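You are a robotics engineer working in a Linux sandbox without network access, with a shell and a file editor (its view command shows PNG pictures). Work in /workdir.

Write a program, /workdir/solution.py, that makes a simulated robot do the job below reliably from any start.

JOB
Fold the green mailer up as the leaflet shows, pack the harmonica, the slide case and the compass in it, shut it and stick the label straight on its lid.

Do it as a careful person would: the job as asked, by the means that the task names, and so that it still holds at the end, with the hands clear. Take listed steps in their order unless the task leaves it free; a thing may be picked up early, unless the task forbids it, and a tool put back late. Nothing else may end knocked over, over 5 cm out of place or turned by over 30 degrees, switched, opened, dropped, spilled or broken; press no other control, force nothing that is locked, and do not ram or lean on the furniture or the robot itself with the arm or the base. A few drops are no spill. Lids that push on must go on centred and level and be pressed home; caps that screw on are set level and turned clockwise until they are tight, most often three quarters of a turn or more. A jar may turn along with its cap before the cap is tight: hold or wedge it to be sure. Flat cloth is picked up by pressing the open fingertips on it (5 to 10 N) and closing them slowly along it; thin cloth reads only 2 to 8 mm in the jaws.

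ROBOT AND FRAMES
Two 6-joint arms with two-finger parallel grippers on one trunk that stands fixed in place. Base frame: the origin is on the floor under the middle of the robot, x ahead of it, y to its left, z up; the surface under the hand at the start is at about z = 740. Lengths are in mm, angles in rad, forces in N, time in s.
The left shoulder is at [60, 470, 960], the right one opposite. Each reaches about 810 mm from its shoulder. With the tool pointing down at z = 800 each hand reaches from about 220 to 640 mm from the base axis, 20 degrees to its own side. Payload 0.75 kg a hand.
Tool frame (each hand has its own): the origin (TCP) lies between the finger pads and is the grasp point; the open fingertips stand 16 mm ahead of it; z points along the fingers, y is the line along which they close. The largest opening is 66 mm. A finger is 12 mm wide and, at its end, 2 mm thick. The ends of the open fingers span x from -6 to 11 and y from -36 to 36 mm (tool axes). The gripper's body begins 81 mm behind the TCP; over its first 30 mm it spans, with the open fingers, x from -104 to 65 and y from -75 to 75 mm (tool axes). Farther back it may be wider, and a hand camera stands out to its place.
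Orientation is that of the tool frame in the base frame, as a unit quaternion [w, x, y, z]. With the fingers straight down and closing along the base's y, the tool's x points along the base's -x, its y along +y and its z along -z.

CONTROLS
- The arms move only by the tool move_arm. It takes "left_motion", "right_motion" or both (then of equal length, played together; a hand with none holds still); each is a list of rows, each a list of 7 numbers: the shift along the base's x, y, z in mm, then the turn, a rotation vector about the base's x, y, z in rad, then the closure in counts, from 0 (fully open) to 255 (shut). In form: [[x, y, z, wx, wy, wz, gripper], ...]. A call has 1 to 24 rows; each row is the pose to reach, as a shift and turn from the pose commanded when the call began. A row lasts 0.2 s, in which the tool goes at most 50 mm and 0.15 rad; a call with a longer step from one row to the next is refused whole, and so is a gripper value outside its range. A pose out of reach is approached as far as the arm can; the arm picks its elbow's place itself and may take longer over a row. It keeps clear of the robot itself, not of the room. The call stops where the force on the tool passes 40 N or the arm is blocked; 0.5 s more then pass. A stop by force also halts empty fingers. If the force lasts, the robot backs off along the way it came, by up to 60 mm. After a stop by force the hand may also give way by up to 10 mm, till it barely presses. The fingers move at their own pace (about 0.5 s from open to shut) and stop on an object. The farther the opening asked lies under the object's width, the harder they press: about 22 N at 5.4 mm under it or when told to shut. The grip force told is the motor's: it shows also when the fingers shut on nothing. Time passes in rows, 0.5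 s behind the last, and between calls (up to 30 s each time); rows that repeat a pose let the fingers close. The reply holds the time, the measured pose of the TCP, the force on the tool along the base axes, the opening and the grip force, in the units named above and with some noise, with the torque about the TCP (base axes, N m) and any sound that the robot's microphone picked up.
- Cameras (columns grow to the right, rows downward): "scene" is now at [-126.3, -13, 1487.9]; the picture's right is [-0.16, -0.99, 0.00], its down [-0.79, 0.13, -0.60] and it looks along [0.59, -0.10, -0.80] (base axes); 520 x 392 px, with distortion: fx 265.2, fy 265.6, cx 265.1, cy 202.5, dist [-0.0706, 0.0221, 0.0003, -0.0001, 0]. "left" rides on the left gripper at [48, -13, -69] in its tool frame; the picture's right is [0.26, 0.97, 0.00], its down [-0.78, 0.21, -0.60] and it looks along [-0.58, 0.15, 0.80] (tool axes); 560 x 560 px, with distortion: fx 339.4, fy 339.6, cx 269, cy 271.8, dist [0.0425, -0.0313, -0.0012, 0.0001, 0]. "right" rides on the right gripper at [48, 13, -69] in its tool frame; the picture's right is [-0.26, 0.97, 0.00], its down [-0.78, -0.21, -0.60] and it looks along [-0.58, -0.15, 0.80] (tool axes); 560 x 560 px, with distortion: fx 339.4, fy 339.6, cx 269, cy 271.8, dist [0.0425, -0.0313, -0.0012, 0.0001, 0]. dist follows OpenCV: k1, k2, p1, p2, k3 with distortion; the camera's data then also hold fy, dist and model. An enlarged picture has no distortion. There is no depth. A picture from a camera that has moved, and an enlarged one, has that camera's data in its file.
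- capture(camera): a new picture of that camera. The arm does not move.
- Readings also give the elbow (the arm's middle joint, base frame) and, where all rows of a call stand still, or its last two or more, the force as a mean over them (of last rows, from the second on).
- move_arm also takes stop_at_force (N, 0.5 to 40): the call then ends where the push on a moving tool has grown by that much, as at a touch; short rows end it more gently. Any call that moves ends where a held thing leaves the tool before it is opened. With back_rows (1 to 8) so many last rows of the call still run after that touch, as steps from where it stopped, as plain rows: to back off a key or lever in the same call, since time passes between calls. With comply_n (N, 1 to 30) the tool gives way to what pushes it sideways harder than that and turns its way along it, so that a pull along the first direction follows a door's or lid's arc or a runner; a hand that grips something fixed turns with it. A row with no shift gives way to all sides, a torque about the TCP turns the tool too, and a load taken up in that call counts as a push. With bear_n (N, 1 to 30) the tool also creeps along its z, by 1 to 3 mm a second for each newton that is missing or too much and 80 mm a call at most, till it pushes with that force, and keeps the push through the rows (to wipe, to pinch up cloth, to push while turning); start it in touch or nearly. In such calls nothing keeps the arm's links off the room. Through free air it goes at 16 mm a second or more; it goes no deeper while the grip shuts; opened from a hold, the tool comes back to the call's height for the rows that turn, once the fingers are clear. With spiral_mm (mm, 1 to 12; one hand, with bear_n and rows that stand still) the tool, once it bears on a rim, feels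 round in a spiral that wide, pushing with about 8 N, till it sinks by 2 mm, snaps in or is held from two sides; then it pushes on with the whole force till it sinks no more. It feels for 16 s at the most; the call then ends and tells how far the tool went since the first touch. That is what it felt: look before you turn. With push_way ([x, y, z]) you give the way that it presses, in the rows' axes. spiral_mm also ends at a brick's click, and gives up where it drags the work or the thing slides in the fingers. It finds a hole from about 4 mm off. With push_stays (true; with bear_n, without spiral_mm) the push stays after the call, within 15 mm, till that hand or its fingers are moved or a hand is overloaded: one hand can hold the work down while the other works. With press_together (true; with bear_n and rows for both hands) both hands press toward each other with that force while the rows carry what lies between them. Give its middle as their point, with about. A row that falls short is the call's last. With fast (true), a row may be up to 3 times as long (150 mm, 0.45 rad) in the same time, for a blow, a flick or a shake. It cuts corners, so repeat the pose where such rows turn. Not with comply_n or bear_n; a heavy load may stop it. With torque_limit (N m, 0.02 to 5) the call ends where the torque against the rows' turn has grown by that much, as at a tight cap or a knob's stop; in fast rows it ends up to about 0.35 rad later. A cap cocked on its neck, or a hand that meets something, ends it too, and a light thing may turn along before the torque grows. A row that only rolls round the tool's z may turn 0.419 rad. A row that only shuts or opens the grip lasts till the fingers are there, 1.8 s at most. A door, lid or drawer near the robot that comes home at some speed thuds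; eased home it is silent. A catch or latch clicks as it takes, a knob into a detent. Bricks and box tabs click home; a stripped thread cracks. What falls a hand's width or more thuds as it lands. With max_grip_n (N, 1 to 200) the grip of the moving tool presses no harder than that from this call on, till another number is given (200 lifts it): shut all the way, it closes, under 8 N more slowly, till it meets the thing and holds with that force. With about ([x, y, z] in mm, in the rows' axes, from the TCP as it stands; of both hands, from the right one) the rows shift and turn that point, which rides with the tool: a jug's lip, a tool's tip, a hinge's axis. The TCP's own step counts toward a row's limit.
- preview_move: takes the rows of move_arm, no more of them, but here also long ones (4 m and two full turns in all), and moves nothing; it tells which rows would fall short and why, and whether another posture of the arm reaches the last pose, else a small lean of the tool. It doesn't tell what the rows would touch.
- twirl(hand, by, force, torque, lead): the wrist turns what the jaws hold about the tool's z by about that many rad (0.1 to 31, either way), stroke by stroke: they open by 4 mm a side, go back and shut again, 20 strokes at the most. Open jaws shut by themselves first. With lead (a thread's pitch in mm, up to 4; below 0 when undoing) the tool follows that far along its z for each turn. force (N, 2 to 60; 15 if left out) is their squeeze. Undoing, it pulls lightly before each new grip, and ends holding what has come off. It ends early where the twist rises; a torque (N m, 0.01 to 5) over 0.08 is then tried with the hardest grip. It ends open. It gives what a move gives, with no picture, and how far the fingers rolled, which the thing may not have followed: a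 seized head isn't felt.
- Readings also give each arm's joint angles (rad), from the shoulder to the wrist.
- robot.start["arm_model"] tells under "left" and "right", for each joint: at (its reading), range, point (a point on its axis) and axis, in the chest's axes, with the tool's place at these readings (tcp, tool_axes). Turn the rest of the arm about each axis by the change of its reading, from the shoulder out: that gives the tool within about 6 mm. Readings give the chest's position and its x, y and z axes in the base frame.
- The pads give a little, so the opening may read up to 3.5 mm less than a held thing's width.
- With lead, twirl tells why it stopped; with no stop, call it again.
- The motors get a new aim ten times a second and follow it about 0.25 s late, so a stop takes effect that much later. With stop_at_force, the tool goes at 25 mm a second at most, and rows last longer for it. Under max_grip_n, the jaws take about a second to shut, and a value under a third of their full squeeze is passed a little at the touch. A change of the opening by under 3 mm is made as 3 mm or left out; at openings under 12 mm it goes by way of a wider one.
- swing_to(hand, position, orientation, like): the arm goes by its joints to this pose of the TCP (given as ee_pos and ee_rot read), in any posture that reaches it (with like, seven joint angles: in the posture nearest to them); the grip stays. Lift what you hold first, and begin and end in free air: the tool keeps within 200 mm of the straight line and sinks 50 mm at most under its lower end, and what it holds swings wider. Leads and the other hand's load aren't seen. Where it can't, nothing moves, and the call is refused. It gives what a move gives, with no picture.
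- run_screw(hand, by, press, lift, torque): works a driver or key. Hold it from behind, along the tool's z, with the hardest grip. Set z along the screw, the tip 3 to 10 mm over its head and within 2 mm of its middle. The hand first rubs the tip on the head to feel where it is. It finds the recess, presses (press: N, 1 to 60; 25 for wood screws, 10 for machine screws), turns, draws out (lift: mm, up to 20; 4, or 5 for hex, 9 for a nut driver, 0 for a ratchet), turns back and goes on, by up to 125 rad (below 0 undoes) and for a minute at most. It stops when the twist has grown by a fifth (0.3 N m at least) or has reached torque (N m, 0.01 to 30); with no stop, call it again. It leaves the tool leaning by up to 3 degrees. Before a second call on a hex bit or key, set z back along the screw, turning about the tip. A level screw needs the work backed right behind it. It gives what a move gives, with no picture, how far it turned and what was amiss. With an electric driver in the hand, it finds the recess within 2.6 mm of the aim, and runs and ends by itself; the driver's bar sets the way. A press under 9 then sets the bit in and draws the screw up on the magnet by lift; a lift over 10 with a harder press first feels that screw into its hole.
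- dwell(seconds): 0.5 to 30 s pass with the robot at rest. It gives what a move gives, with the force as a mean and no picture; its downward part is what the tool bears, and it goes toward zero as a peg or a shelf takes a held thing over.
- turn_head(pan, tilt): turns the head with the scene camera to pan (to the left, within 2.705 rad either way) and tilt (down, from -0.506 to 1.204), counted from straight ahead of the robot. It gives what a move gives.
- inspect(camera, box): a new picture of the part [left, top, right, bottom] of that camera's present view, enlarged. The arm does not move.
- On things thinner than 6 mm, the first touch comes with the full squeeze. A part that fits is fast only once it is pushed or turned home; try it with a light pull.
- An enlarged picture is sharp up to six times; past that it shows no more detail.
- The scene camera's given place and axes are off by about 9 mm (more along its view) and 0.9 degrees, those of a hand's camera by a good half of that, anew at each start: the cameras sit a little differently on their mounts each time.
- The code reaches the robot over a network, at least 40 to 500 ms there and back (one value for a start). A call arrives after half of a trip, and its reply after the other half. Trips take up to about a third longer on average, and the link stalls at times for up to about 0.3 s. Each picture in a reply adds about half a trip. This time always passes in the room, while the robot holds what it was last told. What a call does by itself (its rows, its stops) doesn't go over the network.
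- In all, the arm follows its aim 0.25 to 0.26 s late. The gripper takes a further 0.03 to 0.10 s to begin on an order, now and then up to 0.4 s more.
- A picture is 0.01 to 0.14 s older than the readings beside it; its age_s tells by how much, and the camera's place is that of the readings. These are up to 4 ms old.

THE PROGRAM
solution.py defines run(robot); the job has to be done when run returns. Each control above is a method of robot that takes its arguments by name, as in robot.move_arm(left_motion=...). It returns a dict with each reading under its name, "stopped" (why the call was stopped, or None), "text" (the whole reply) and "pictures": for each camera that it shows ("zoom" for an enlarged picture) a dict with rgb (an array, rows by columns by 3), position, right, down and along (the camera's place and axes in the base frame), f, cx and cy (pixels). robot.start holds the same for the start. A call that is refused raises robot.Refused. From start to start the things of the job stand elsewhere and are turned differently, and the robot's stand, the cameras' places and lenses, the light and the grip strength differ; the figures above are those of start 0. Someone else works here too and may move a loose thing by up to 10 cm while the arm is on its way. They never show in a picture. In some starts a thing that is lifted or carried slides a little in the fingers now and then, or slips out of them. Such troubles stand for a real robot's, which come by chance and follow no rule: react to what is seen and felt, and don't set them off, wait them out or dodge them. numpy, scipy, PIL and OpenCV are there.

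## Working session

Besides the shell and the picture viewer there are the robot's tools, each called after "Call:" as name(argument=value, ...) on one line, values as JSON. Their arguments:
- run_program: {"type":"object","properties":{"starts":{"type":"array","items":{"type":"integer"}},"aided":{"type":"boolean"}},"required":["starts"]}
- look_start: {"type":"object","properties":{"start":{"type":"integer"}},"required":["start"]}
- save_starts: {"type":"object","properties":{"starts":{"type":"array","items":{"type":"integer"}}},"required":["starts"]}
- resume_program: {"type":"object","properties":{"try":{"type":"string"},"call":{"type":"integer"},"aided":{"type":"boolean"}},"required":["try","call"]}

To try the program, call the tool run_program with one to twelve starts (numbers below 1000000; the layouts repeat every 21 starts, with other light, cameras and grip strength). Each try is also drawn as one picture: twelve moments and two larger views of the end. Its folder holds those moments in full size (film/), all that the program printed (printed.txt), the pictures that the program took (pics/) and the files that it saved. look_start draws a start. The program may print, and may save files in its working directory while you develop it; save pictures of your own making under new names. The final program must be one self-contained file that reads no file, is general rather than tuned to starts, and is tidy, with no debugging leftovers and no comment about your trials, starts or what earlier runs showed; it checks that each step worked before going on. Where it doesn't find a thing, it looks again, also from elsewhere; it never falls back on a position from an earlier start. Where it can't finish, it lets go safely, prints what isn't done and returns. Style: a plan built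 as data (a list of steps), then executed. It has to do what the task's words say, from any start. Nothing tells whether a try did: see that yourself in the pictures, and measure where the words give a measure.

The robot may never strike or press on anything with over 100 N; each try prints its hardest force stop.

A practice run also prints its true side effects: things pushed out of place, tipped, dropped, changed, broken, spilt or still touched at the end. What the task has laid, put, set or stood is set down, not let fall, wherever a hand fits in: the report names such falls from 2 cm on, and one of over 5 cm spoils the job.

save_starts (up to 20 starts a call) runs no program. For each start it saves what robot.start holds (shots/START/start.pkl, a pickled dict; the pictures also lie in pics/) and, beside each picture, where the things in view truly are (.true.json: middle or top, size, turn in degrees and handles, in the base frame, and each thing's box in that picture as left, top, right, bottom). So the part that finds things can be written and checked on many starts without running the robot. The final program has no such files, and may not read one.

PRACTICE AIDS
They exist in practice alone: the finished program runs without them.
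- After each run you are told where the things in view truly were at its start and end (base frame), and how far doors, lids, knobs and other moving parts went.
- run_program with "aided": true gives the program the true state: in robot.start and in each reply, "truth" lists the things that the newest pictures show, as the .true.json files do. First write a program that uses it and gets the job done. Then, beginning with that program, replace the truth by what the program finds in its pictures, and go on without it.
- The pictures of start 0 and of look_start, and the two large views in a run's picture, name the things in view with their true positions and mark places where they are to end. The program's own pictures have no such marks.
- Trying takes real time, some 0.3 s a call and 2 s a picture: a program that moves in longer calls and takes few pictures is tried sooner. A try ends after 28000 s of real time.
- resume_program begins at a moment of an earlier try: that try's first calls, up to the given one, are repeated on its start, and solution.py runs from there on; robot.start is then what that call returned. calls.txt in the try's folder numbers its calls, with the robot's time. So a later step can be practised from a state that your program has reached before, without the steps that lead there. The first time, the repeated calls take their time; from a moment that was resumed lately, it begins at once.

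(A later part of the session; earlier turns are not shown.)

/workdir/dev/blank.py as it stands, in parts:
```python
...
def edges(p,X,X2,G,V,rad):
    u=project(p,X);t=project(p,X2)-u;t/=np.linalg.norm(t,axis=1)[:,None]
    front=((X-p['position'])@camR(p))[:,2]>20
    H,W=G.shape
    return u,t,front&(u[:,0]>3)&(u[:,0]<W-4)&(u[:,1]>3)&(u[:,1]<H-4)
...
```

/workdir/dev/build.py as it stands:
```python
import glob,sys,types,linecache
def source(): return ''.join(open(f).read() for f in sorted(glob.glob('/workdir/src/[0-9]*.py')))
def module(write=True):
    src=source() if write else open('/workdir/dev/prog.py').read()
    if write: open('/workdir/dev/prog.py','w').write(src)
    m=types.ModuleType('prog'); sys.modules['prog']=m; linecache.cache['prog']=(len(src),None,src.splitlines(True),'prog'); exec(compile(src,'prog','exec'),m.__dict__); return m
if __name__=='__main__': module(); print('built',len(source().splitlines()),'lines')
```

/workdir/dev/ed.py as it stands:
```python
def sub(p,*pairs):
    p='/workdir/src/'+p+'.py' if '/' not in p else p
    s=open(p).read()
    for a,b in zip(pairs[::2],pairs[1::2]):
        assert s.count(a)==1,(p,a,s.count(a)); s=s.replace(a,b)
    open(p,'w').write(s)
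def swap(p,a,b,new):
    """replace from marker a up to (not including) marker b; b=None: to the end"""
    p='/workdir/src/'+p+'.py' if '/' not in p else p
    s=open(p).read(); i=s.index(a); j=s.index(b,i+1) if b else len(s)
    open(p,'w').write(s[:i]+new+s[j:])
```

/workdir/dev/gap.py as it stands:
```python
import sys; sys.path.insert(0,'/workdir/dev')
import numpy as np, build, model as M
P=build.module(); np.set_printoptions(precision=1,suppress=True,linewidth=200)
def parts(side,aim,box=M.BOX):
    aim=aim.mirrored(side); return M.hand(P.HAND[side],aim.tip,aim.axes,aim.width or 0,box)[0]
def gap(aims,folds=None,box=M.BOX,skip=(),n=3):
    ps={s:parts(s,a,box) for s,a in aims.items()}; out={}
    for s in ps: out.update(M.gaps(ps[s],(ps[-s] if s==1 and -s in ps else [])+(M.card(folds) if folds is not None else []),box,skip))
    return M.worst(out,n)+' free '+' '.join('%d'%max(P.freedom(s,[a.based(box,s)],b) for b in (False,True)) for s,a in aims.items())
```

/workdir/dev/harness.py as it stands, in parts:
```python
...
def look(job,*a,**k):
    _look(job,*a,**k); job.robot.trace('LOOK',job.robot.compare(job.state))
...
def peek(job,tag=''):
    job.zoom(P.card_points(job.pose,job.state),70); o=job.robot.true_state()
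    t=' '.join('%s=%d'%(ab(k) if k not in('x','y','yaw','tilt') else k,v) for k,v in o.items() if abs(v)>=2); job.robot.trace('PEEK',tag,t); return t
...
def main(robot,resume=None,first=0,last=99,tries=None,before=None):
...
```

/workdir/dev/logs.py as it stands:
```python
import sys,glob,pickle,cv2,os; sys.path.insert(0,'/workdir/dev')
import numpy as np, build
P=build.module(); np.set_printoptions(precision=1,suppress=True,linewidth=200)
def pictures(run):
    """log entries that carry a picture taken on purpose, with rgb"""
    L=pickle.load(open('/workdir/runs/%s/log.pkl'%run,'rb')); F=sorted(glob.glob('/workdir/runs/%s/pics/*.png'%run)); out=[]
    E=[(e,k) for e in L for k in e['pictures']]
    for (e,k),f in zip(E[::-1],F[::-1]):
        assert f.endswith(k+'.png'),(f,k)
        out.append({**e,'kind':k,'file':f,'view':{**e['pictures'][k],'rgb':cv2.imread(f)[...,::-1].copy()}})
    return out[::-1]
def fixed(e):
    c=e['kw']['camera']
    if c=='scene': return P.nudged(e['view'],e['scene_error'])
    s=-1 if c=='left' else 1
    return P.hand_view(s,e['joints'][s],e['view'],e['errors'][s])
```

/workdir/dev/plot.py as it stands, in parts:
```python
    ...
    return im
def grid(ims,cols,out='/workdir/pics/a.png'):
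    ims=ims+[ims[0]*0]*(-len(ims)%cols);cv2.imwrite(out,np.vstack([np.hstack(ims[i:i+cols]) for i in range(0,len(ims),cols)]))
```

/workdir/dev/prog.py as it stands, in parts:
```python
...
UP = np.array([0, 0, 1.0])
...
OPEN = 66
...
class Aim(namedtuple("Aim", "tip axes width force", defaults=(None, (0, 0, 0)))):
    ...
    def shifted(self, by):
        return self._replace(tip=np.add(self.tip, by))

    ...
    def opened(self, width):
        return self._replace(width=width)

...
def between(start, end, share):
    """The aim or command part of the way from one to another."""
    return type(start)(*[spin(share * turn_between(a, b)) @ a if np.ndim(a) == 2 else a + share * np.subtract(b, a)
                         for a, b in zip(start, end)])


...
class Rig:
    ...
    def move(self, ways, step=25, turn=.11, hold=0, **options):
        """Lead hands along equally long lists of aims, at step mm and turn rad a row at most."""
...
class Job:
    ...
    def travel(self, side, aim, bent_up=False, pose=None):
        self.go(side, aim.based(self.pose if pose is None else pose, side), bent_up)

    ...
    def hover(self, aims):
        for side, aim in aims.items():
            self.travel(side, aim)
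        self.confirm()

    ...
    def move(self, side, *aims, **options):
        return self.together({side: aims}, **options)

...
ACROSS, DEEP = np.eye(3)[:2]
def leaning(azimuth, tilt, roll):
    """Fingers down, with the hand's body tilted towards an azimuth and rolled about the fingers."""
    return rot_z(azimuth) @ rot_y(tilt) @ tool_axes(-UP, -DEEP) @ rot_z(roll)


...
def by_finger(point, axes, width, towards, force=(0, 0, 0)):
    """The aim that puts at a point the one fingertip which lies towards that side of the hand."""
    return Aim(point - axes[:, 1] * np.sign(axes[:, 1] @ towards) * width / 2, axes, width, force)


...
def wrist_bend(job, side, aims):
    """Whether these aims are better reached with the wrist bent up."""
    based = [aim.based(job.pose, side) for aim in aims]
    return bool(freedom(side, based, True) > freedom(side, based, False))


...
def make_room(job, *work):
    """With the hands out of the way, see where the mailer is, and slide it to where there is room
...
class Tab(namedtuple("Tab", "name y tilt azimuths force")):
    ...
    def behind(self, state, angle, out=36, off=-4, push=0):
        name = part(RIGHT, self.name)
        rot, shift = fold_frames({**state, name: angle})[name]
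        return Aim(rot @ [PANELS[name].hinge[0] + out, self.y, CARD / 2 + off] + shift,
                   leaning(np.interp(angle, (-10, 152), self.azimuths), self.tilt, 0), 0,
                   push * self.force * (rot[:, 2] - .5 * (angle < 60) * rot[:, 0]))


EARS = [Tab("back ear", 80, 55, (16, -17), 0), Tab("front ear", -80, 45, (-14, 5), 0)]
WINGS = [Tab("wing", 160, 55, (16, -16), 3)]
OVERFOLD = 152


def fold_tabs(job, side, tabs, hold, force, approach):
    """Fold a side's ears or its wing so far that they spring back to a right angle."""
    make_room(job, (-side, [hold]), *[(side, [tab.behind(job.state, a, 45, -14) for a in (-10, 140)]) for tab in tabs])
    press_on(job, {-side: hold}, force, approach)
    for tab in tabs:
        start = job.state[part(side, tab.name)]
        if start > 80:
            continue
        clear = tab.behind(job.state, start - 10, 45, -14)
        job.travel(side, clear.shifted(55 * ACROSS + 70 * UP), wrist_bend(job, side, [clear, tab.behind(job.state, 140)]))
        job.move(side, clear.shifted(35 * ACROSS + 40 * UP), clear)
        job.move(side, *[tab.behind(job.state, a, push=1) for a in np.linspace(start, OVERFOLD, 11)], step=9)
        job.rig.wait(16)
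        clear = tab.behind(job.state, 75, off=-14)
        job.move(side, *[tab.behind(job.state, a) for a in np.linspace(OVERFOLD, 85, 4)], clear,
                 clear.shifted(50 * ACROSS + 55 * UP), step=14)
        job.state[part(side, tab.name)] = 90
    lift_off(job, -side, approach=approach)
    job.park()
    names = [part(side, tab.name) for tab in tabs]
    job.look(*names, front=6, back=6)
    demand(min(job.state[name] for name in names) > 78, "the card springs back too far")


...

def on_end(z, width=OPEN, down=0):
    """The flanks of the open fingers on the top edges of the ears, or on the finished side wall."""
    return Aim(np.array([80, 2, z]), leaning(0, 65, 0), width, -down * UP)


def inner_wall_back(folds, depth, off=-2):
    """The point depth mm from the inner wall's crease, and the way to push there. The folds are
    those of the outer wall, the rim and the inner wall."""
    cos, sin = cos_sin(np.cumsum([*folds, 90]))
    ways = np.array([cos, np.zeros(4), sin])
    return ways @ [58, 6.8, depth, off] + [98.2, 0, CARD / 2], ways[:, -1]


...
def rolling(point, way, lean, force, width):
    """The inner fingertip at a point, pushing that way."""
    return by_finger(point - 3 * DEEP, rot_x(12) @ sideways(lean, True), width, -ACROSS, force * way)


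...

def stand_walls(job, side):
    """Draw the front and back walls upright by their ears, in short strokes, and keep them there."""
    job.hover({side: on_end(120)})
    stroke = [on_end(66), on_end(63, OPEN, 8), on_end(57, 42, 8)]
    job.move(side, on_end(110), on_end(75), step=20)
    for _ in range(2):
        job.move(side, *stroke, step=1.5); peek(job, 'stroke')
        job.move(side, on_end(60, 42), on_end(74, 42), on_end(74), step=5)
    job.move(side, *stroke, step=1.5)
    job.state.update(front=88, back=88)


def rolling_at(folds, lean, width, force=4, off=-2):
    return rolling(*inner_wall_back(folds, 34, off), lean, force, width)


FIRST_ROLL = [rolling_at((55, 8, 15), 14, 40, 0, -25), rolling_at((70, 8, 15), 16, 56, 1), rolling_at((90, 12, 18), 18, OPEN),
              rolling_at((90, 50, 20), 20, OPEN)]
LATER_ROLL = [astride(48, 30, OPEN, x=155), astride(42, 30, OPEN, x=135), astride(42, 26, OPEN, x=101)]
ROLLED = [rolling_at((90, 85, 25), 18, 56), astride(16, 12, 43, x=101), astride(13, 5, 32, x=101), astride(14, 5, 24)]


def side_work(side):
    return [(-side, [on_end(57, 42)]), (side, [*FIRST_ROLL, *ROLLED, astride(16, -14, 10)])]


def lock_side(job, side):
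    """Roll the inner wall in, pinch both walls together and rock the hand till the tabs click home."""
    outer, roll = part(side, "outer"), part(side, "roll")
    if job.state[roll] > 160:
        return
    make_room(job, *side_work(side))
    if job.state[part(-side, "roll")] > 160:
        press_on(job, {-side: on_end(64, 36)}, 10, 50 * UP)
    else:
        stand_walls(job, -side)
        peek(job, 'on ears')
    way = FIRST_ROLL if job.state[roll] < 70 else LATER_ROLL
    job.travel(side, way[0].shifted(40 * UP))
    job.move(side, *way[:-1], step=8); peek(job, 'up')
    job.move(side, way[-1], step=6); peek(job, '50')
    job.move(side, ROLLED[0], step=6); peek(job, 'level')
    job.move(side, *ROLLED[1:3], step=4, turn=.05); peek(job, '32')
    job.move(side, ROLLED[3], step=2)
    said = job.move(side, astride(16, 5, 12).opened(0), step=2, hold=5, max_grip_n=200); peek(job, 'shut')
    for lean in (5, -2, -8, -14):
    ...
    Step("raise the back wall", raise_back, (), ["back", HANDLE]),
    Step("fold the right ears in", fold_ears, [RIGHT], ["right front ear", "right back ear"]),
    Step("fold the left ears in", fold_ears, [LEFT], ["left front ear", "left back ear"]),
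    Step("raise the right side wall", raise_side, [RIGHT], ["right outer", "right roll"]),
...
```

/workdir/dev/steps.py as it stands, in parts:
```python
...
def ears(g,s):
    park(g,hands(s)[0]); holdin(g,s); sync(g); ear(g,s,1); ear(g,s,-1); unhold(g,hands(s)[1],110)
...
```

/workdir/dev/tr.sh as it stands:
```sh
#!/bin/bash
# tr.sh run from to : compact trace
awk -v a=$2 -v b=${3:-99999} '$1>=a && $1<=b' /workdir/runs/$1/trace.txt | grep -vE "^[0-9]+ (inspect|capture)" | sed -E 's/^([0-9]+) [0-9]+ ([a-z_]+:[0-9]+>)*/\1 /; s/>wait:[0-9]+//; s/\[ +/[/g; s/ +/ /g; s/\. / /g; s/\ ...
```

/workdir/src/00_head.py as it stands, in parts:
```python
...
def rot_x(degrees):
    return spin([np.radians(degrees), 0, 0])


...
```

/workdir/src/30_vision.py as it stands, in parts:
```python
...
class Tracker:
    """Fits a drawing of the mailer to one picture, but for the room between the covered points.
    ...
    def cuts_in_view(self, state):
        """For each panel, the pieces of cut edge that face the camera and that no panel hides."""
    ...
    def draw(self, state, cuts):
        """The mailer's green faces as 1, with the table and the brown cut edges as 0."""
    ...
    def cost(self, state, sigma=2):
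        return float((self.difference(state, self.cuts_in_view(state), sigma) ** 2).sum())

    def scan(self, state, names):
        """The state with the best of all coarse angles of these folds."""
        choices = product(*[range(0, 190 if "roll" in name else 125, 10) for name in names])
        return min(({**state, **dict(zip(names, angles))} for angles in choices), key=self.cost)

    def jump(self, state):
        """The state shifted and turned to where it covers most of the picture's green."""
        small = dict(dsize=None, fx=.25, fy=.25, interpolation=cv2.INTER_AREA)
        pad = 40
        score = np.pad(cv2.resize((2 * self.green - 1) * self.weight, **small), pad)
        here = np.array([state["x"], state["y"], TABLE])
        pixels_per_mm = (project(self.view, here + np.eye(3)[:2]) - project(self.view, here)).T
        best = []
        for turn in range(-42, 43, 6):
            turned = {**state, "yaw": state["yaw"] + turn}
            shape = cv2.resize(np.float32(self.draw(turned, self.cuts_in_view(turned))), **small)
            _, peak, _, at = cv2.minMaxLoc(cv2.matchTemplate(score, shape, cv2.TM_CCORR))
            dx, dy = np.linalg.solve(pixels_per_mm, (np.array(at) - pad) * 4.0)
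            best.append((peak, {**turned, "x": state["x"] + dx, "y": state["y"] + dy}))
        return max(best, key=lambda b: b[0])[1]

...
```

```bash
cd /workdir; for s in 0 7; do echo "== $s"; grep -E "LOOK|END" runs/093_start$s/trace.txt | head -22 | tail -12 | cut -c1-150; done; for s in 3 7 11; do echo "== $s"; grep -E "PEEK|END|stopped" runs/093_start$s/trace.txt | grep -v "left the tool" | tail -n +4 | cut -c1-170; done
```

```text
== 0
100 LOOK 368,-24,-91.2 d[ 0.3 -0.  -0.2] 
105 LOOK 368,-24,-91.2 d[ 0.4 -0.1 -0.2] lr=0/0+-1 rr=0/0+-1 
108 LOOK 369,-24,-91.2 d[-0.1 -0.3 -0.1] lr=0/0+-1 rr=0/0+-1 
115 LOOK 370,-26,-89.7 d[-0.1 -0.4  0.3] 
115 END 1 square the blank True 370,-26,-89.7 d[-0.1 -0.4  0.3]
116 LOOK 370,-26,-89.7 d[-0.1 -0.4  0.4] 
120 LOOK 370,-27,-89.7 d[-0.2 -0.7  0.3] lr=0/0+-1 
122 LOOK 370,-26,-89.7 d[-0.2 -0.5  0.3] lr=0/0+-1 
135 LOOK 373,-27,-88.9 d[-0.7  0.1  0.2] F=18/? 
139 LOOK 373,-27,-88.9 d[-0.5  0.2  0.2] F=18/15 lr=0/0+-1 
142 LOOK 374,-28,-88.8 d[-0.2  0.1  0.2] F=18/15 rr=0/0+-1 
159 LOOK 374,-27,-88.8 d[-0.4  0.1  0.2] F=59/? 
== 7
99 LOOK 387,-2,-92.7 d[-0.1  0.3  0.4] 
104 LOOK 387,-2,-92.7 d[-0.   0.5  0.4] lr=0/0+-1 rr=0/0+-1 
107 LOOK 388,-2,-92.6 d[ 0.7 -0.2  0.5] lr=0/0+-1 rr=0/0+-1 
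114 LOOK 389,-6,-90.9 d[ 0.4 -0.5  0.2] 
114 END 1 square the blank True 389,-6,-90.9 d[ 0.4 -0.5  0.2]
115 LOOK 389,-6,-90.9 d[ 0.4 -0.4  0.2] 
119 LOOK 389,-6,-90.8 d[ 0.4 -0.7  0.2] lr=0/0+-1 
121 LOOK 389,-6,-90.8 d[ 0.3 -0.5  0.2] lr=0/0+-1 
132 LOOK 389,-6,-90.6 d[-0.   0.2  0.4] F=18/? 
136 LOOK 389,-6,-90.7 d[0.1 0.4 0.4] F=18/15 rr=0/0+-1 
139 LOOK 390,-6,-90.7 d[0.3 0.5 0.4] F=18/15 rr=0/0+-1 
156 LOOK 389,-4,-90.7 d[-0.8  0.2  0.3] F=58/? 
== 3
157 PEEK pinched F=83 rbe=42 x=359 y=-34 yaw=-84
161 PEEK 85 F=83 rbe=2 B=84 x=358 y=-34 yaw=-85
168 PEEK 146 F=83 rbe=-4 B=136 x=354 y=-35 yaw=-84
176 END 3 raise the back wall True 362,-32,-82.8 d[ 0.3  0.  -0.2] F=84/? B=79/? lr=0/-1+0 rbe=9/6
227 END 4 fold the right ears in True 365,-30,-89.5 d[-0.5  0.3  0.2] F=76/? B=68/? rfe=86/86 rbe=90/89
259 531 fold_ears:1440>fold_tabs:1425  |l [-177   94   58] e[-39.7   8.5  43. ] f[ 5  7 -5] w0/0 stopped in row 4 (left hand): the force on the tool passed its limit at 4
304 END 5 fold the left ears in True 365,-93,-89.6 d[ 0.6 -0.6  0.1] F=76/? B=68/? lfe=94/? lbe=90/? rfe=86/85 rbe=90/88
354 PEEK 90 ri=20 rt=4 ro=88 rfe=89 F=75 lfe=93 rbe=88 B=69 lbe=90 x=347 y=-80 yaw=-90
364 END 6 raise the right side wall True 354,-78,-89.8 d[-0.1 -0.7 -0.1] F=76/? B=68/? lfe=94/? lbe=90/? rfe=86/86 rbe=90/89 ro=50/50 rr=21/1+17
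372 PEEK stroke F=87 lfe=95 B=78 lbe=91 x=346 y=-79 yaw=-90
375 PEEK stroke F=92 lfe=91 B=80 lbe=89 x=349 y=-82 yaw=-90
378 PEEK on ears F=92 lfe=89 B=78 lbe=89 x=353 y=-85 yaw=-91
384 PEEK up ri=17 ro=62 rfe=88 lfe=89 rbe=89 lbe=89 x=353 y=-85 yaw=-91
386 PEEK 50 ri=17 ro=71 rfe=88 lfe=89 rbe=89 lbe=89 x=353 y=-85 yaw=-91
388 PEEK level ri=20 ro=70 rfe=88 lfe=89 rbe=89 lbe=89 x=353 y=-85 yaw=-91
389 821 lock_side:1554  |r [79  6 44] e[-6.3  8.9 30.1] f[-4  3  0] w45/0 stopped in row 7 (right hand): the force on the tool passed its limit at 41 N (the readings are 
410 PEEK stroke F=92 lfe=90 B=80 lbe=88 x=355 y=-40 yaw=-95
413 PEEK stroke F=92 lfe=89 B=79 lbe=88 x=358 y=-43 yaw=-95
416 PEEK on ears F=92 lfe=87 B=78 lbe=88 x=362 y=-46 yaw=-95
421 PEEK up ri=12 ro=63 rfe=88 lfe=88 rbe=88 lbe=88 x=362 y=-46 yaw=-95
423 PEEK 50 ri=12 ro=72 rfe=88 lfe=88 rbe=88 lbe=88 x=363 y=-46 yaw=-95
425 PEEK level ri=12 rt=-4 ro=75 rfe=89 F=92 lfe=88 rbe=88 lbe=88 x=363 y=-46 yaw=-95
426 888 lock_side:1554  |r [80  4 40] e[-5.1  7.4 25.6] f[-2  1  4] w40/1 stopped in row 8 (right hand): the force on the tool passed its limit at 40 N (the readings are 
444 END 7 lock the right side wall False 360,-37,-94.3 d[-0.2  0.6 -0.7] F=85/84 B=76/77 lfe=94/90 lbe=90/88 rfe=86/? rbe=90/? ro=52/? rr=10/-1+-1
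== 7
222 PEEK pinched F=84 rbe=42 x=383 y=-2 yaw=-89
226 PEEK 85 F=84 B=83 x=383 y=-2 yaw=-89
233 PEEK 146 F=83 B=136 rbe=-4 x=373 y=-5 yaw=-87
241 END 3 raise the back wall True 379,-5,-85.1 d[ 0.   0.1 -0.1] F=84/? B=78/? rbe=9/?
292 END 4 fold the right ears in True 379,-10,-89.5 d[-0.5 -0.6  0.5] F=76/? B=66/? rfe=90/89 rbe=91/?
342 END 5 fold the left ears in True 390,-50,-89.7 d[ 0.3 -0.4  0.3] F=76/? B=64/? lfe=91/? lbe=91/? rfe=90/89 rbe=91/89
364 PEEK 90 F=75 rfe=89 ro=90 rt=3 B=67 lfe=91 rbe=90 ri=15 lbe=90 x=388 y=-49 yaw=-90
374 END 6 raise the right side wall True 391,-51,-89.6 d[-0.1 -0.2  0.4] F=76/? B=65/? lfe=91/? lbe=91/? rfe=90/89 rbe=91/89 ro=51/51 rr=16/1+13
382 PEEK stroke F=85 B=79 lfe=94 lbe=92 x=388 y=-50 yaw=-90
385 PEEK stroke F=92 B=80 lfe=88 lbe=90 x=390 y=-51 yaw=-90
388 PEEK on ears F=92 B=79 lfe=84 lbe=88 x=394 y=-54 yaw=-90
394 PEEK up rfe=89 ro=62 lfe=84 rbe=89 ri=13 lbe=88 x=394 y=-54 yaw=-90
396 PEEK 50 rfe=89 ro=70 lfe=84 rbe=89 ri=13 lbe=88 x=394 y=-54 yaw=-90
398 PEEK level rfe=89 ro=71 lfe=85 rbe=89 ri=14 lbe=88 x=395 y=-53 yaw=-90
400 PEEK 32 rfe=90 ro=90 lfe=85 rbe=90 ri=-7 lbe=88 x=398 y=-47 yaw=-89
403 PEEK shut F=92 rfe=89 ro=89 rt=-5 lfe=86 rbe=89 ri=-9 lbe=88 x=398 y=-41 yaw=-88
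404 708 lock_side:1559  |r [90 12 43] e[-4.5 15.3 26.9] f[ 1 -1  8] w3/32 stopped in row 3 (right hand): the force on the tool passed its limit at 46 N (the readings are 
425 PEEK stroke F=92 B=83 lfe=85 lbe=86 x=396 y=-8 yaw=-94
428 PEEK stroke F=92 B=80 lfe=83 lbe=86 x=399 y=-10 yaw=-95
431 PEEK on ears F=92 B=79 lfe=81 lbe=86 x=401 y=-12 yaw=-95
436 PEEK up rfe=88 ro=66 lfe=81 rbe=89 lbe=86 x=402 y=-13 yaw=-95
438 PEEK 50 rfe=88 ro=70 lfe=81 rbe=89 lbe=86 x=402 y=-13 yaw=-95
440 PEEK level F=92 rfe=89 ro=85 rt=-7 lfe=81 rbe=89 ri=-11 lbe=86 x=402 y=-13 yaw=-95
441 759 lock_side:1554  |r [80  8 45] e[-5.4 11.2 30.8] f[-3  3  4] w40/0 stopped in row 7 (right hand): the force on the tool passed its limit at 40 N (the readings are 
454 END 7 lock the right side wall False 409,4,-94.8 d[-0.5  0.4 -0.8] F=85/? B=74/? lfe=91/74 lbe=91/? rfe=90/? rbe=91/? ro=53/51 rr=-2/0+1
== 11
150 PEEK pinched F=84 rbe=42 x=388 y=6 yaw=-89
154 PEEK 85 F=84 B=83 x=387 y=6 yaw=-89
161 PEEK 146 F=84 B=137 rbe=-5 x=383 y=5 yaw=-89
169 END 3 raise the back wall True 380,6,-87.2 d[ 0.5 -0.2 -0.2] F=84/? B=79/? rbe=9/?
201 END 4 fold the right ears in True 380,4,-87.1 d[-0.  -0.6 -0.1] F=77/? B=66/? rfe=89/88 rbe=90/?
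233 END 5 fold the left ears in True 380,4,-87.2 d[ 0.2 -0.1 -0.2] F=76/? B=63/? lfe=90/90 lbe=90/? rfe=89/88 rbe=90/?
255 PEEK 90 F=75 lfe=90 rfe=88 B=67 ro=87 lbe=90 rt=16 ri=6 rbe=88 x=383 y=6 yaw=-87
265 END 6 raise the right side wall True 380,4,-86.8 d[ 0.1 -0.7  0.2] F=76/? B=63/? lfe=90/90 lbe=90/? rfe=89/? rbe=90/? ro=49/49 rr=19/12+4
273 PEEK stroke F=85 lfe=92 B=79 lbe=90 x=383 y=6 yaw=-87
276 PEEK stroke F=92 lfe=89 B=80 lbe=89 x=387 y=3 yaw=-87
279 PEEK on ears F=92 lfe=87 B=79 lbe=89 x=392 yaw=-88
285 PEEK up lfe=87 rfe=88 ro=61 lbe=89 rt=11 ri=4 rbe=88 x=392 yaw=-88
287 PEEK 50 lfe=87 rfe=88 ro=71 lbe=89 rt=11 ri=4 rbe=88 x=392 yaw=-88
289 PEEK level lfe=87 rfe=88 ro=72 lbe=89 rt=12 ri=4 rbe=88 x=392 yaw=-88
291 PEEK 32 F=92 lfe=88 rfe=90 ro=90 lbe=89 rt=4 ri=-6 rbe=90 x=396 y=6 yaw=-86
294 PEEK shut lfe=89 rfe=89 ro=90 lbe=89 rt=-5 ri=-8 rbe=89 x=395 y=12 yaw=-85
296 PEEK 5 lfe=89 rfe=89 ro=90 lbe=89 rt=-5 ri=-8 rbe=89 x=395 y=12 yaw=-85
298 PEEK -2 lfe=89 rfe=89 ro=90 lbe=89 ri=-2 rbe=89 x=395 y=12 yaw=-85
300 PEEK -8 lfe=89 rfe=89 ro=90 lbe=89 rt=4 rbe=90 x=395 y=12 yaw=-85
302 PEEK -14 lfe=89 rfe=89 ro=90 lbe=89 rt=11 rbe=90 x=395 y=12 yaw=-85
323 PEEK stroke F=92 lfe=89 B=80 lbe=88 x=399 y=43 yaw=-91
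326 PEEK stroke F=92 lfe=87 B=79 lbe=87 x=403 y=41 yaw=-91
329 PEEK on ears F=92 lfe=85 B=79 lbe=87 x=408 y=38 yaw=-91
334 PEEK up lfe=85 rfe=88 ro=64 lbe=87 rt=4 rbe=88 x=408 y=38 yaw=-91
336 PEEK 50 lfe=85 rfe=88 ro=70 lbe=87 rt=4 rbe=88 x=408 y=38 yaw=-91
338 PEEK level F=92 lfe=85 rfe=89 ro=83 lbe=87 rt=-5 ri=-6 rbe=88 x=408 y=38 yaw=-91
340 PEEK 32 F=92 lfe=85 rfe=90 ro=90 lbe=87 rt=-5 ri=-7 rbe=90 x=412 y=42 yaw=-90
343 PEEK shut F=91 lfe=84 rfe=89 ro=90 lbe=87 rt=-7 ri=-5 rbe=89 x=411 y=55 yaw=-90
345 PEEK 5 F=91 lfe=84 rfe=89 ro=90 lbe=87 rt=-7 ri=-5 rbe=89 x=410 y=55 yaw=-90
347 PEEK -2 F=92 lfe=84 rfe=89 ro=90 lbe=87 rbe=89 x=410 y=55 yaw=-90
349 PEEK -8 F=92 lfe=84 rfe=89 ro=90 lbe=87 rt=3 ri=2 rbe=89 x=410 y=55 yaw=-90
351 PEEK -14 F=92 lfe=84 rfe=89 ro=90 lbe=87 rt=10 ri=3 rbe=90 x=410 y=55 yaw=-90
364 END 7 lock the right side wall False 411,81,-94.0 d[-0.5  0.9  0. ] F=86/84 B=75/? lfe=110/84 lbe=92/87 rfe=89/? rbe=90/? ro=51/? rr=2/-1+1
```

```bash
cd /workdir
dev/tr.sh 093_start3 227 304 | cut -c1-150 | head -40; ls runs/093_start3/*.pkl;  dev/tr.sh 093_start7 292 342 | cut -c1-130 | head -30
```

```text
227 LOOK 365,-30,-89.5 d[-0.5 0.3 0.2] F=76/? B=68/? rfe=86/86 rbe=90/89 
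227 END 4 fold the right ears in True 365,-30,-89.5 d[-0.5 0.3 0.2] F=76/? B=68/? rfe=86/86 rbe=90/89
227 SNAP 5 fold the left ears in
228 LOOK 365,-30,-89.5 d[-0.5 0.2 0.1] F=76/? B=67/? rfe=86/86 rbe=90/89 
235 LOOK 365,-30,-89.5 d[-0.2 0.3 0.2] F=76/? B=68/? lr=0/0+-1 rfe=86/86 rbe=90/89 rr=0/0+-1 
236 press_on:1155 |l [-125 -18 9] e[-0.3 -0.5 0.3] f[2 2 1] w0/18 |r [124 -19 10] e[-0.9 -0.8 1.2] f[-1 2 3] w0/18 
237 press_on:1156 |l [-126 -19 3] e[-0.5 -0.6 0.3] f[3 3 20] w0/18 |r [125 -19 2] e[-0.2 -1.3 -0.5] f[-4 3 17] w0/18 
238 LOOK 366,-30,-89.5 d[0.4 0.1 0.1] F=76/? B=68/? rfe=86/86 rbe=90/89 
239 slide_mailer:1224 |l [-69 -17 3] e[-3.3 0.7 0.1] f[-13 -4 16] w0/18 |r [187 -21 2] e[2.8 -1.3 -1 ] f[-8 5 7] w0/18 
240 lift_off:1162 |l [-125 -16 93] e[0.2 2 -0.1] f[-1 -1 -3] w0/18 |r [125 -17 92] e[0.4 1 -1.4] f[0 0 -5] w0/18 
247 LOOK 366,-87,-89.7 d[0.1 -0.2 -0 ] F=76/75 B=68/? rfe=86/86 rbe=90/88 
251 LOOK 366,-87,-89.7 d[0.1 -0.1 -0.1] F=76/75 B=68/69 rfe=86/86 rbe=90/88 rr=0/0+-1 
252 press_on:1155 |r [34 -3 12] e[0.2 -0.7 0.3] f[-2 2 3] w0/18 
253 press_on:1156 |r [35 -3 4] e[1.1 -1.4 -0.8] f[-4 4 16] w0/18 
254 LOOK 366,-87,-89.7 d[-0.2 -0.1 -0 ] F=76/75 B=68/69 rfe=86/86 rbe=90/88 
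259 fold_tabs:1425 |l [-177 94 58] e[-39.7 8.5 43 ] f[5 7 -5] w0/0 stopped in row 4 (left hand): the force on the tool passed its limit at 40 N (the r
262 let_go:1851 |l [-177 93 58] e[-0.1 -1.1 -0.3] f[-3 -4 1] w0/0 
263 let_go:1852 |l [-233 109 137] e[-1.2 0.3 -1.1] f[-1 -2 -3] w0/0 
264 let_go:1851 |r [34 -4 5] e[-1 0.1 1.3] f[-4 3 1] w20/0 
265 let_go:1852 |r [42 -25 108] e[-0.2 -0.4 -2.4] f[1 1 -5] w20/0 
272 LOOK 365,-94,-89.6 d[0.6 0.1 0.1] F=76/? B=68/? lbe=3/? rfe=86/86 rbe=90/88 
273 LOOK 365,-93,-89.6 d[0.4 0.2 0.1] F=76/75 B=68/? lbe=3/? rfe=86/86 rbe=90/88 
277 LOOK 365,-93,-89.6 d[0.6 0.3 0 ] F=76/75 B=68/69 lbe=3/? rfe=86/86 rbe=90/88 rr=0/0+-1 
278 press_on:1155 |r [34 -3 12] e[0 -1.1 0.9] f[-2 1 2] w0/18 
279 press_on:1156 |r [35 -4 4] e[0.7 -2.1 -0.8] f[-6 3 16] w0/18 
280 LOOK 365,-93,-89.6 d[0.6 -0.3 0 ] F=76/75 B=68/69 lbe=3/? rfe=86/86 rbe=90/88 
285 fold_tabs:1425 |l [-139 83 13] e[-1 -0.7 -2.4] f[-5 -6 4] w0/0 
286 fold_tabs:1426 |l [-66 46 28] e[-1 -0.7 -2.4] f[-6 -4 3] w0/0 
287 wait:380 |l [-64 47 28] e[0.8 0.1 -2.6] f[-2 -2 2] w0/0 |r [36 -4 4] e[1.1 -2.4 -0.8] f[-3 3 19] w0/18 
288 fold_tabs:1429 |l [-168 36 88] e[-0.2 -0.1 -1.7] f[4 5 -3] w0/0 
293 fold_tabs:1425 |l [-137 -84 19] e[-0.9 -0.2 -0.1] f[-4 -2 4] w0/0 
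294 fold_tabs:1426 |l [-66 -41 28] e[-1.3 1.5 -0.9] f[-7 -4 2] w0/0 
295 wait:380 |l [-64 -41 28] e[1.4 1 -1 ] f[-2 0 2] w0/0 |r [36 -4 4] e[1.2 -2.4 -0.7] f[-3 3 18] w0/18 
296 fold_tabs:1429 |l [-168 -33 85] e[-0.1 -0.9 -2 ] f[4 4 -4] w0/0 
297 lift_off:1162 |r [34 -2 113] e[-0.1 -0.4 -2.1] f[1 0 -4] w0/18 
304 LOOK 365,-93,-89.6 d[0.6 -0.6 0.1] F=76/? B=68/? lfe=94/? lbe=90/? rfe=86/85 rbe=90/88 
304 END 5 fold the left ears in True 365,-93,-89.6 d[0.6 -0.6 0.1] F=76/? B=68/? lfe=94/? lbe=90/? rfe=86/85 rbe=90/88
304 SNAP 6 raise the right side wall
runs/093_start3/log.pkl
runs/093_start3/snap_132.pkl
runs/093_start3/snap_176.pkl
runs/093_start3/snap_2.pkl
runs/093_start3/snap_227.pkl
runs/093_start3/snap_304.pkl
runs/093_start3/snap_364.pkl
runs/093_start3/snap_444.pkl
runs/093_start3/snap_72.pkl
runs/093_start3/snap_88.pkl
292 LOOK 379,-10,-89.5 d[-0.5 -0.6 0.5] F=76/? B=66/? rfe=90/89 rbe=91/? 
292 END 4 fold the right ears in True 379,-10,-89.5 d[-0.5 -0.6 0.5] F=76/? B=66/? rfe=90/89 rbe=91/?
292 SNAP 5 fold the left ears in
293 LOOK 379,-10,-89.6 d[-0.4 -0.7 0.5] F=75/? B=66/? rfe=90/89 rbe=91/? 
300 LOOK 379,-10,-89.6 d[-0.3 -0.6 0.4] F=75/? B=66/? lr=0/0+-1 rfe=90/89 rbe=91/89 rr=0/0+-1 
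301 press_on:1155 |l [-128 -20 9] e[-2.6 -1.7 0.4] f[1 0 2] w0/25 |r [128 -22 8] e[2.5 -3.6 -0.8] f[-2 1 2] w0/25 
302 press_on:1156 |l [-128 -20 5] e[-2.7 -1.6 1.6] f[0 0 24] w0/25 |r [128 -23 4] e[2.8 -4.6 1.1] f[4 -3 21] w0/25 
303 LOOK 379,-10,-89.6 d[-0.4 0.5 0.5] F=75/? B=66/? rfe=90/89 rbe=91/89 
304 slide_mailer:1224 |l [-87 -10 5] e[-2 1.4 1.9] f[-13 -4 18] w0/24 |r [168 -14 4] e[3.2 -0.4 0.9] f[-7 3 9] w0/24 
305 lift_off:1162 |l [-126 -16 92] e[-0.9 2 -0.6] f[0 0 -3] w0/25 |r [123 -16 91] e[-2 1.7 -2 ] f[-1 0 -3] w0/24 
312 LOOK 389,-50,-89.7 d[0.1 -0.7 0.4] F=75/? B=66/? rfe=90/89 rbe=91/89 
316 LOOK 389,-50,-89.7 d[-0.6 -0.9 0.4] F=76/74 B=65/69 rfe=90/89 rbe=91/89 rr=0/0+-1 
317 press_on:1155 |r [35 -3 8] e[0.6 -1.3 -3.5] f[-1 2 2] w0/24 
318 press_on:1156 |r [34 -2 5] e[0.5 -0.2 0.4] f[-3 4 19] w0/24 
319 LOOK 390,-49,-89.7 d[-0.5 -0.9 0.4] F=75/74 B=66/69 rfe=90/89 rbe=91/89 
323 fold_tabs:1425 |l [-138 87 14] e[-1.3 0.7 0.5] f[-4 -7 4] w0/24 
324 fold_tabs:1426 |l [-66 47 31] e[-0.6 -0.9 -0.2] f[-4 -5 3] w0/25 
325 wait:380 |l [-64 47 30] e[1.2 -0.3 -1.1] f[-2 -1 3] w0/25 |r [36 -4 5] e[0.8 -0.6 0.4] f[-4 3 18] w0/25 
326 fold_tabs:1429 |l [-171 37 87] e[-3 -1.1 -3.2] f[4 6 -4] w0/24 
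331 fold_tabs:1425 |l [-139 -83 20] e[-1.9 0.7 1.1] f[-4 -2 4] w0/25 
332 fold_tabs:1426 |l [-66 -40 30] e[-0.5 2.7 0.6] f[-5 -3 2] w0/25 
333 wait:380 |l [-64 -41 29] e[1.1 1.8 0.2] f[-2 0 2] w0/25 |r [36 -4 5] e[1.1 -1.1 0.7] f[-2 3 19] w0/24 
334 fold_tabs:1429 |l [-169 -33 84] e[-1.5 -1.1 -3.5] f[2 4 -4] w0/25 
335 lift_off:1162 |r [33 -2 114] e[-2.4 0.6 -0.3] f[0 0 -4] w0/24 
342 LOOK 390,-50,-89.7 d[0.3 -0.4 0.3] F=76/? B=64/? lfe=91/? lbe=91/? rfe=90/89 rbe=91/89 
342 END 5 fold the left ears in True 390,-50,-89.7 d[0.3 -0.4 0.3] F=76/? B=64/? lfe=91/? lbe=91/? rfe=90/89 rbe=91/89
342 SNAP 6 raise the right side wall
```

```bash
cd /workdir; cat > /tmp/a.py <<'E'
import sys; sys.path.insert(0,'/workdir/dev')
from logs import *
E=[e for e in pictures('093_start0') if e['n']==159][0]
v=fixed(E); t=P.Tracker(v); st=dict(E['state']); print(st['x'],st['y'],st['yaw'],st['front'])
for a in range(40,105,4): print(a,round(t.cost({**st,'front':a})),round(t.cost({**st,'front':a,'left front ear':-6,'right front ear':-6})),end=' | ')
s1={**st,'front':85}; s2={**st,'front':59}
ims=[v['rgb'][...,::-1]]+[np.uint8(np.dstack([t.weight*120,t.green*255,t.draw(s,t.cuts_in_view(s))*255])) for s in (s1,s2)]
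cv2.imwrite('/workdir/pics/a.png',cv2.resize(np.hstack(ims),None,fx=.8,fy=.8))
E
python3 /tmp/a.py
```

```text
373.79260418231155 -27.700794479585113 -88.83117848776278 80
40 1984 2189 | 44 960 1134 | 48 715 763 | 52 661 683 | 56 641 654 | 60 649 647 | 64 1002 934 | 68 998 1003 | 72 982 1011 | 76 950 991 | 80 680 790 | 84 327 422 | 88 539 485 | 92 834 776 | 96 901 857 | 100 886 867 | 104 865 860 | 
```

View /workdir/pics/a.png

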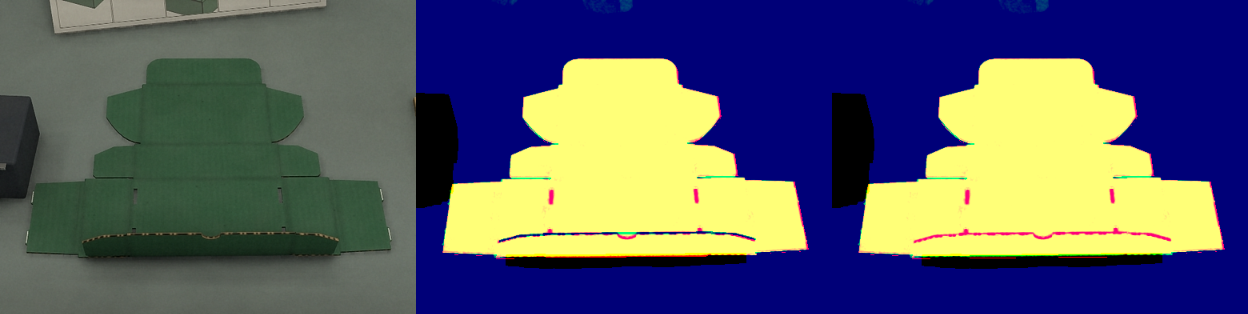

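```bash
cd /workdir; cat > /tmp/e.py <<'E'
import sys; sys.path.insert(0,'/workdir/dev')
from ed import *
swap('30_vision','    def scan(','    def jump(','''    def scan(self, state, names):
        """The state with the best angles of these folds, sought coarsely together and then finely one by one."""
        for group, step in [(names, 10), *[([name], 3) for name in names]]:
            choices = product(*[range(0, 190 if "roll" in name else 125, step) for name in group])
            state = min(({**state, **dict(zip(group, angles))} for angles in choices), key=self.cost)
        return state

''')
sub('65_walls','''    make_room(job, (-side, [hold]), *[(side, [tab.behind(job.state, a, 45, -14) for a in (-10, 140)]) for tab in tabs])
''','''    make_room(job, (-side, [hold]), *[(side, tab.approach(job.state, 0) + tab.retreat(job.state)) for tab in tabs])
''','''        clear = tab.behind(job.state, start - 10, 45, -14)
        job.travel(side, clear.shifted(55 * ACROSS + 70 * UP), wrist_bend(job, side, [clear, tab.behind(job.state, 140)]))
        job.move(side, clear.shifted(35 * ACROSS + 40 * UP), clear)
''','''        way_in, way_out = tab.approach(job.state, start), tab.retreat(job.state)
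        job.travel(side, way_in[0], wrist_bend(job, side, way_in + way_out))
        job.move(side, *way_in)
''','''        clear = tab.behind(job.state, 75, off=-14)
        job.move(side, *[tab.behind(job.state, a) for a in np.linspace(OVERFOLD, 85, 4)], clear,
                 clear.shifted(50 * ACROSS + 55 * UP), step=14)
''','''        job.move(side, *way_out, step=14)
''','''(angle < 60) * rot[:, 0]))
''','''(angle < 60) * rot[:, 0]))

    def approach(self, state, angle):
        clear = self.behind(state, angle - 10, 45, -14)
        return [clear.shifted(35 * ACROSS + 95 * UP), clear.shifted(16 * ACROSS + 45 * UP), clear]

    def retreat(self, state):
        clear = self.behind(state, 75, off=-14)
        return [*[self.behind(state, a) for a in np.linspace(OVERFOLD, 85, 4)], clear, clear.shifted(40 * ACROSS + 70 * UP)]
''')
swap('70_sides','def on_end(','def inner_wall_back','''def on_end(y, z, width=OPEN, down=0, roll=0):
    """The flanks of the open fingers on the top edges of the ears, or on the finished side wall.
    The rear fingertip is at (y, z); a roll lifts the other one."""
    return by_finger(np.array([72, y, z]), rot_x(-roll) @ leaning(0, 68, 0), width, DEEP, -down * UP)


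''')
swap('70_sides','def stand_walls(','LATER_ROLL =','''def stand_walls(job, side):
    """Draw the front and back walls nearly upright by their ears. Then draw them home one after
    the other and keep them there, with both fingers on the level part of the ears' edges."""
    job.hover({side: on_end(35, 120)})
    job.move(side, on_end(35, 110), on_end(35, 76), step=20)
    for _ in range(2):
        job.move(side, on_end(35, 67), on_end(35, 65, OPEN, 8), on_end(24, 60, 46, 8), step=1.5); peek(job, 'stroke')
        job.move(side, on_end(24, 62, 46), on_end(24, 76, 46), on_end(35, 76), step=5)
    job.state.update(front=84, back=80)
    job.look()
    job.move(side, on_end(40, 76, roll=8), on_end(40, 67, roll=8), step=5)
    job.move(side, on_end(40, 63, OPEN, 7, 8), on_end(28, 60, OPEN, 7, 8), step=1.5); peek(job, 'back')
    job.move(side, on_end(28, 60, OPEN, 8, 3), on_end(28, 60, 56, 10), turn=.015)
    job.state.update(front=90, back=90)
    job.look()


def rolling_at(folds, lean, width, force=4, depth=34, off=-2):
    return rolling(*inner_wall_back(folds, depth, off), lean, force, width)


def first_roll(outer, roll):
    """The inner finger comes down outside of the standing side and pushes it over."""
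    return [rolling_at((outer, roll / 2, roll / 2), 14, 40, 0, 46, -22), rolling_at((85, 8, 15), 18, OPEN, 2),
            rolling_at((90, 12, 18), 18, OPEN), rolling_at((90, 50, 20), 20, OPEN)]


''')
sub('70_sides','(-side, [on_end(57, 42)]), (side, [*FIRST_ROLL,','(-side, [on_end(28, 60, 56)]), (side, [*first_roll(50, 18),',
 'on_end(64, 36)','on_end(18, 65, 36)','way = FIRST_ROLL if','way = first_roll(job.state[outer], job.state[roll]) if')
E
python3 /tmp/e.py; python3 dev/build.py; cat > /tmp/a.py <<'E'
import sys; sys.path.insert(0,'/workdir/dev')
from gap import *
for f,a in ((dict(F=76,B=66),P.on_end(35,67)),(dict(F=84,B=80),P.on_end(40,64,66,7,8)),(dict(F=84,B=90),P.on_end(28,61,66,7,8)),(dict(F=90,B=90),P.on_end(28,61,56))):
    print(a.tip,gap({-1:a},{**f,'fe':90,'be':90},box=(385,0,-np.pi/2),n=6))
st=dict(front=80,back=75)
for t,k in zip(P.EARS,('rbe','rfe')):
  w=t.approach(st,0)
  for s in np.linspace(0,2,7):
    i=min(int(s),1); a=P.between(w[i].opened(0),w[i+1].opened(0),s-i); print(t.name,a.tip,gap({1:a},dict(F=80,B=75),box=(385,0,-np.pi/2),n=2))
  w=t.retreat(st)
  for s in np.linspace(0,1,4):
    a=P.between(w[-2],w[-1],s); print(' out',a.tip,gap({1:a},{'F':80,'B':75,k:90},box=(385,0,-np.pi/2),n=2))
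E
python3 /tmp/a.py; cat > solution.py <<'E'
import sys; sys.path.insert(0,'/workdir/dev')
from harness import *
def run(robot): main(robot,resume=('093_start11',265),first=7,tries=1)
E
```

```text
built 1918 lines
[72.  2. 67.] l:f+/lbe=1 l:f-/lfe=2 l:f-/F=23 l:rail/lw=23 l:f+/lw=25 l:f+/B=28 free 30
[72.   7.3 68.6] l:f+/lbe=0 l:f+/lw=1 l:f-/lfe=10 l:rail/lw=12 l:f+/L=12 l:f+/B=13 free 29
[72.  -4.7 65.6] l:f+/lw=-5 l:f+/lbe=0 l:f-/lfe=7 l:f+/L=9 l:f-/F=12 l:rail/lw=12 free 29
[72.  0. 61.] l:f+/lbe=0 l:f-/lfe=0 l:f+/lw=1 l:rail/lw=12 l:f+/L=13 l:f+/B=14 free 29
back ear [171.9  83.4 113.5] r:f+/rw=24 r:f-/rw=24 free 31
back ear [165.6  83.4  96.8] r:f+/rw=20 r:f-/rw=20 free 29
back ear [159.2  83.4  80.2] r:f-/rw=24 r:f+/rw=25 free 26
back ear [152.9  83.4  63.5] r:f+/rbe=20 r:f-/rbe=20 free 24
back ear [147.6  83.4  48.5] r:f+/rbe=10 r:f-/rbe=11 free 22
back ear [142.2  83.4  33.5] r:f+/rbe=8 r:f-/rbe=13 free 20
back ear [136.9  83.4  18.5] r:f+/rbe=7 r:f-/rbe=16 free 17
 out [117.8  32.5  32.2] r:f+/rbe=17 r:f-/rbe=17 free 30
 out [131.2  32.5  55.5] r:f+/rbe=25 r:f-/rbe=25 free 34
 out [144.5  32.5  78.8] r:f-/rw=36 r:f+/rw=38 free 38
 out [157.8  32.5 102.2]  free 43
front ear [171.9 -81.9 115.8] r:rail/robot=30 free 26
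front ear [165.6 -81.9  99.1] r:rail/robot=27 free 26
front ear [159.2 -81.9  82.5] r:rail/robot=26 r:f+/rfe=39 free 27
front ear [152.9 -81.9  65.8] r:f+/rfe=23 r:f-/rfe=23 free 28
front ear [147.6 -81.9  50.8] r:f-/rfe=11 r:f+/rfe=12 free 29
front ear [142.2 -81.9  35.8] r:f-/rfe=9 r:f+/rfe=14 free 30
front ear [136.9 -81.9  20.8] r:f-/rfe=7 r:f+/rfe=17 free 31
 out [117.8 -29.9  30. ] r:f+/rfe=17 r:f-/rfe=17 free 33
 out [131.2 -29.9  53.3] r:f+/rfe=26 r:f-/rfe=26 free 34
 out [144.5 -29.9  76.6]  free 35
 out [157.8 -29.9 100. ]  free 37
```

```bash
cd /workdir; cat > /tmp/e.py <<'E'
import sys; sys.path.insert(0,'/workdir/dev')
from ed import *
sub('70_sides','np.array([72, y, z]), rot_x(-roll) @ leaning(0, 68, 0), width','np.array([76, y, z]), leaning(-7, 68, roll), width')
swap('70_sides','    job.hover({side: on_end(35','    job.state.update(front=90','''    job.hover({side: on_end(37, 120)})
    job.move(side, on_end(37, 110), on_end(37, 76), step=20)
    for _ in range(2):
        job.move(side, on_end(37, 68), on_end(37, 65, OPEN, 8), on_end(26, 60, 46, 8), step=1.5); peek(job, 'stroke')
        job.move(side, on_end(26, 62, 46), on_end(26, 76, 46), on_end(37, 76), step=5)
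    job.state.update(front=84, back=80)
    job.look()
    job.move(side, on_end(42, 76, roll=7), on_end(42, 68, roll=7), step=5)
    job.move(side, on_end(42, 64, OPEN, 7, 7), on_end(30, 60, OPEN, 7, 7), step=1.5); peek(job, 'back')
    job.move(side, on_end(30, 60, OPEN, 8, 3), on_end(30, 60, 56, 10), turn=.015)
''')
sub('70_sides','on_end(28, 60, 56)','on_end(30, 60, 56)','on_end(18, 65, 36)','on_end(20, 65, 36)')
E
python3 /tmp/e.py; python3 dev/build.py; cat > /tmp/a.py <<'E'
import sys; sys.path.insert(0,'/workdir/dev')
from gap import *
for f,a in ((dict(F=76,B=66),P.on_end(37,67)),(dict(F=84,B=80),P.on_end(42,64,66,7,7)),(dict(F=84,B=90),P.on_end(30,61,66,7,7)),(dict(F=84,B=90),P.on_end(30,61,66,7,3)),(dict(F=90,B=90),P.on_end(30,61,56))):
    print(a.tip,gap({-1:a},{**f,'fe':90,'be':90},box=(385,0,-np.pi/2),n=6))
E
python3 /tmp/a.py
```

```text
built 1918 lines
[72.   4.2 67. ] l:f+/lbe=0 l:f-/lfe=2 l:f-/F=19 l:f+/lw=30 l:f+/B=31 l:rail/lw=31 free 31
[70.5  9.7 67.7] l:f+/lbe=0 l:f-/lfe=9 l:f+/lw=10 l:f-/F=15 l:f+/L=16 l:f+/B=16 free 31
[70.5 -2.3 64.7] l:f+/lbe=0 l:f+/lw=2 l:f-/lfe=6 l:f-/F=7 l:f+/L=13 l:f+/B=17 free 31
[71.3 -2.6 62.6] l:f+/lbe=0 l:f-/lfe=2 l:f+/lw=4 l:f-/F=6 l:f+/L=14 l:f+/B=17 free 31
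[72.6  2.2 61. ] l:f+/lbe=0 l:f-/lfe=0 l:f+/lw=5 l:f-/F=10 l:f+/L=15 l:f+/B=16 free 31
```

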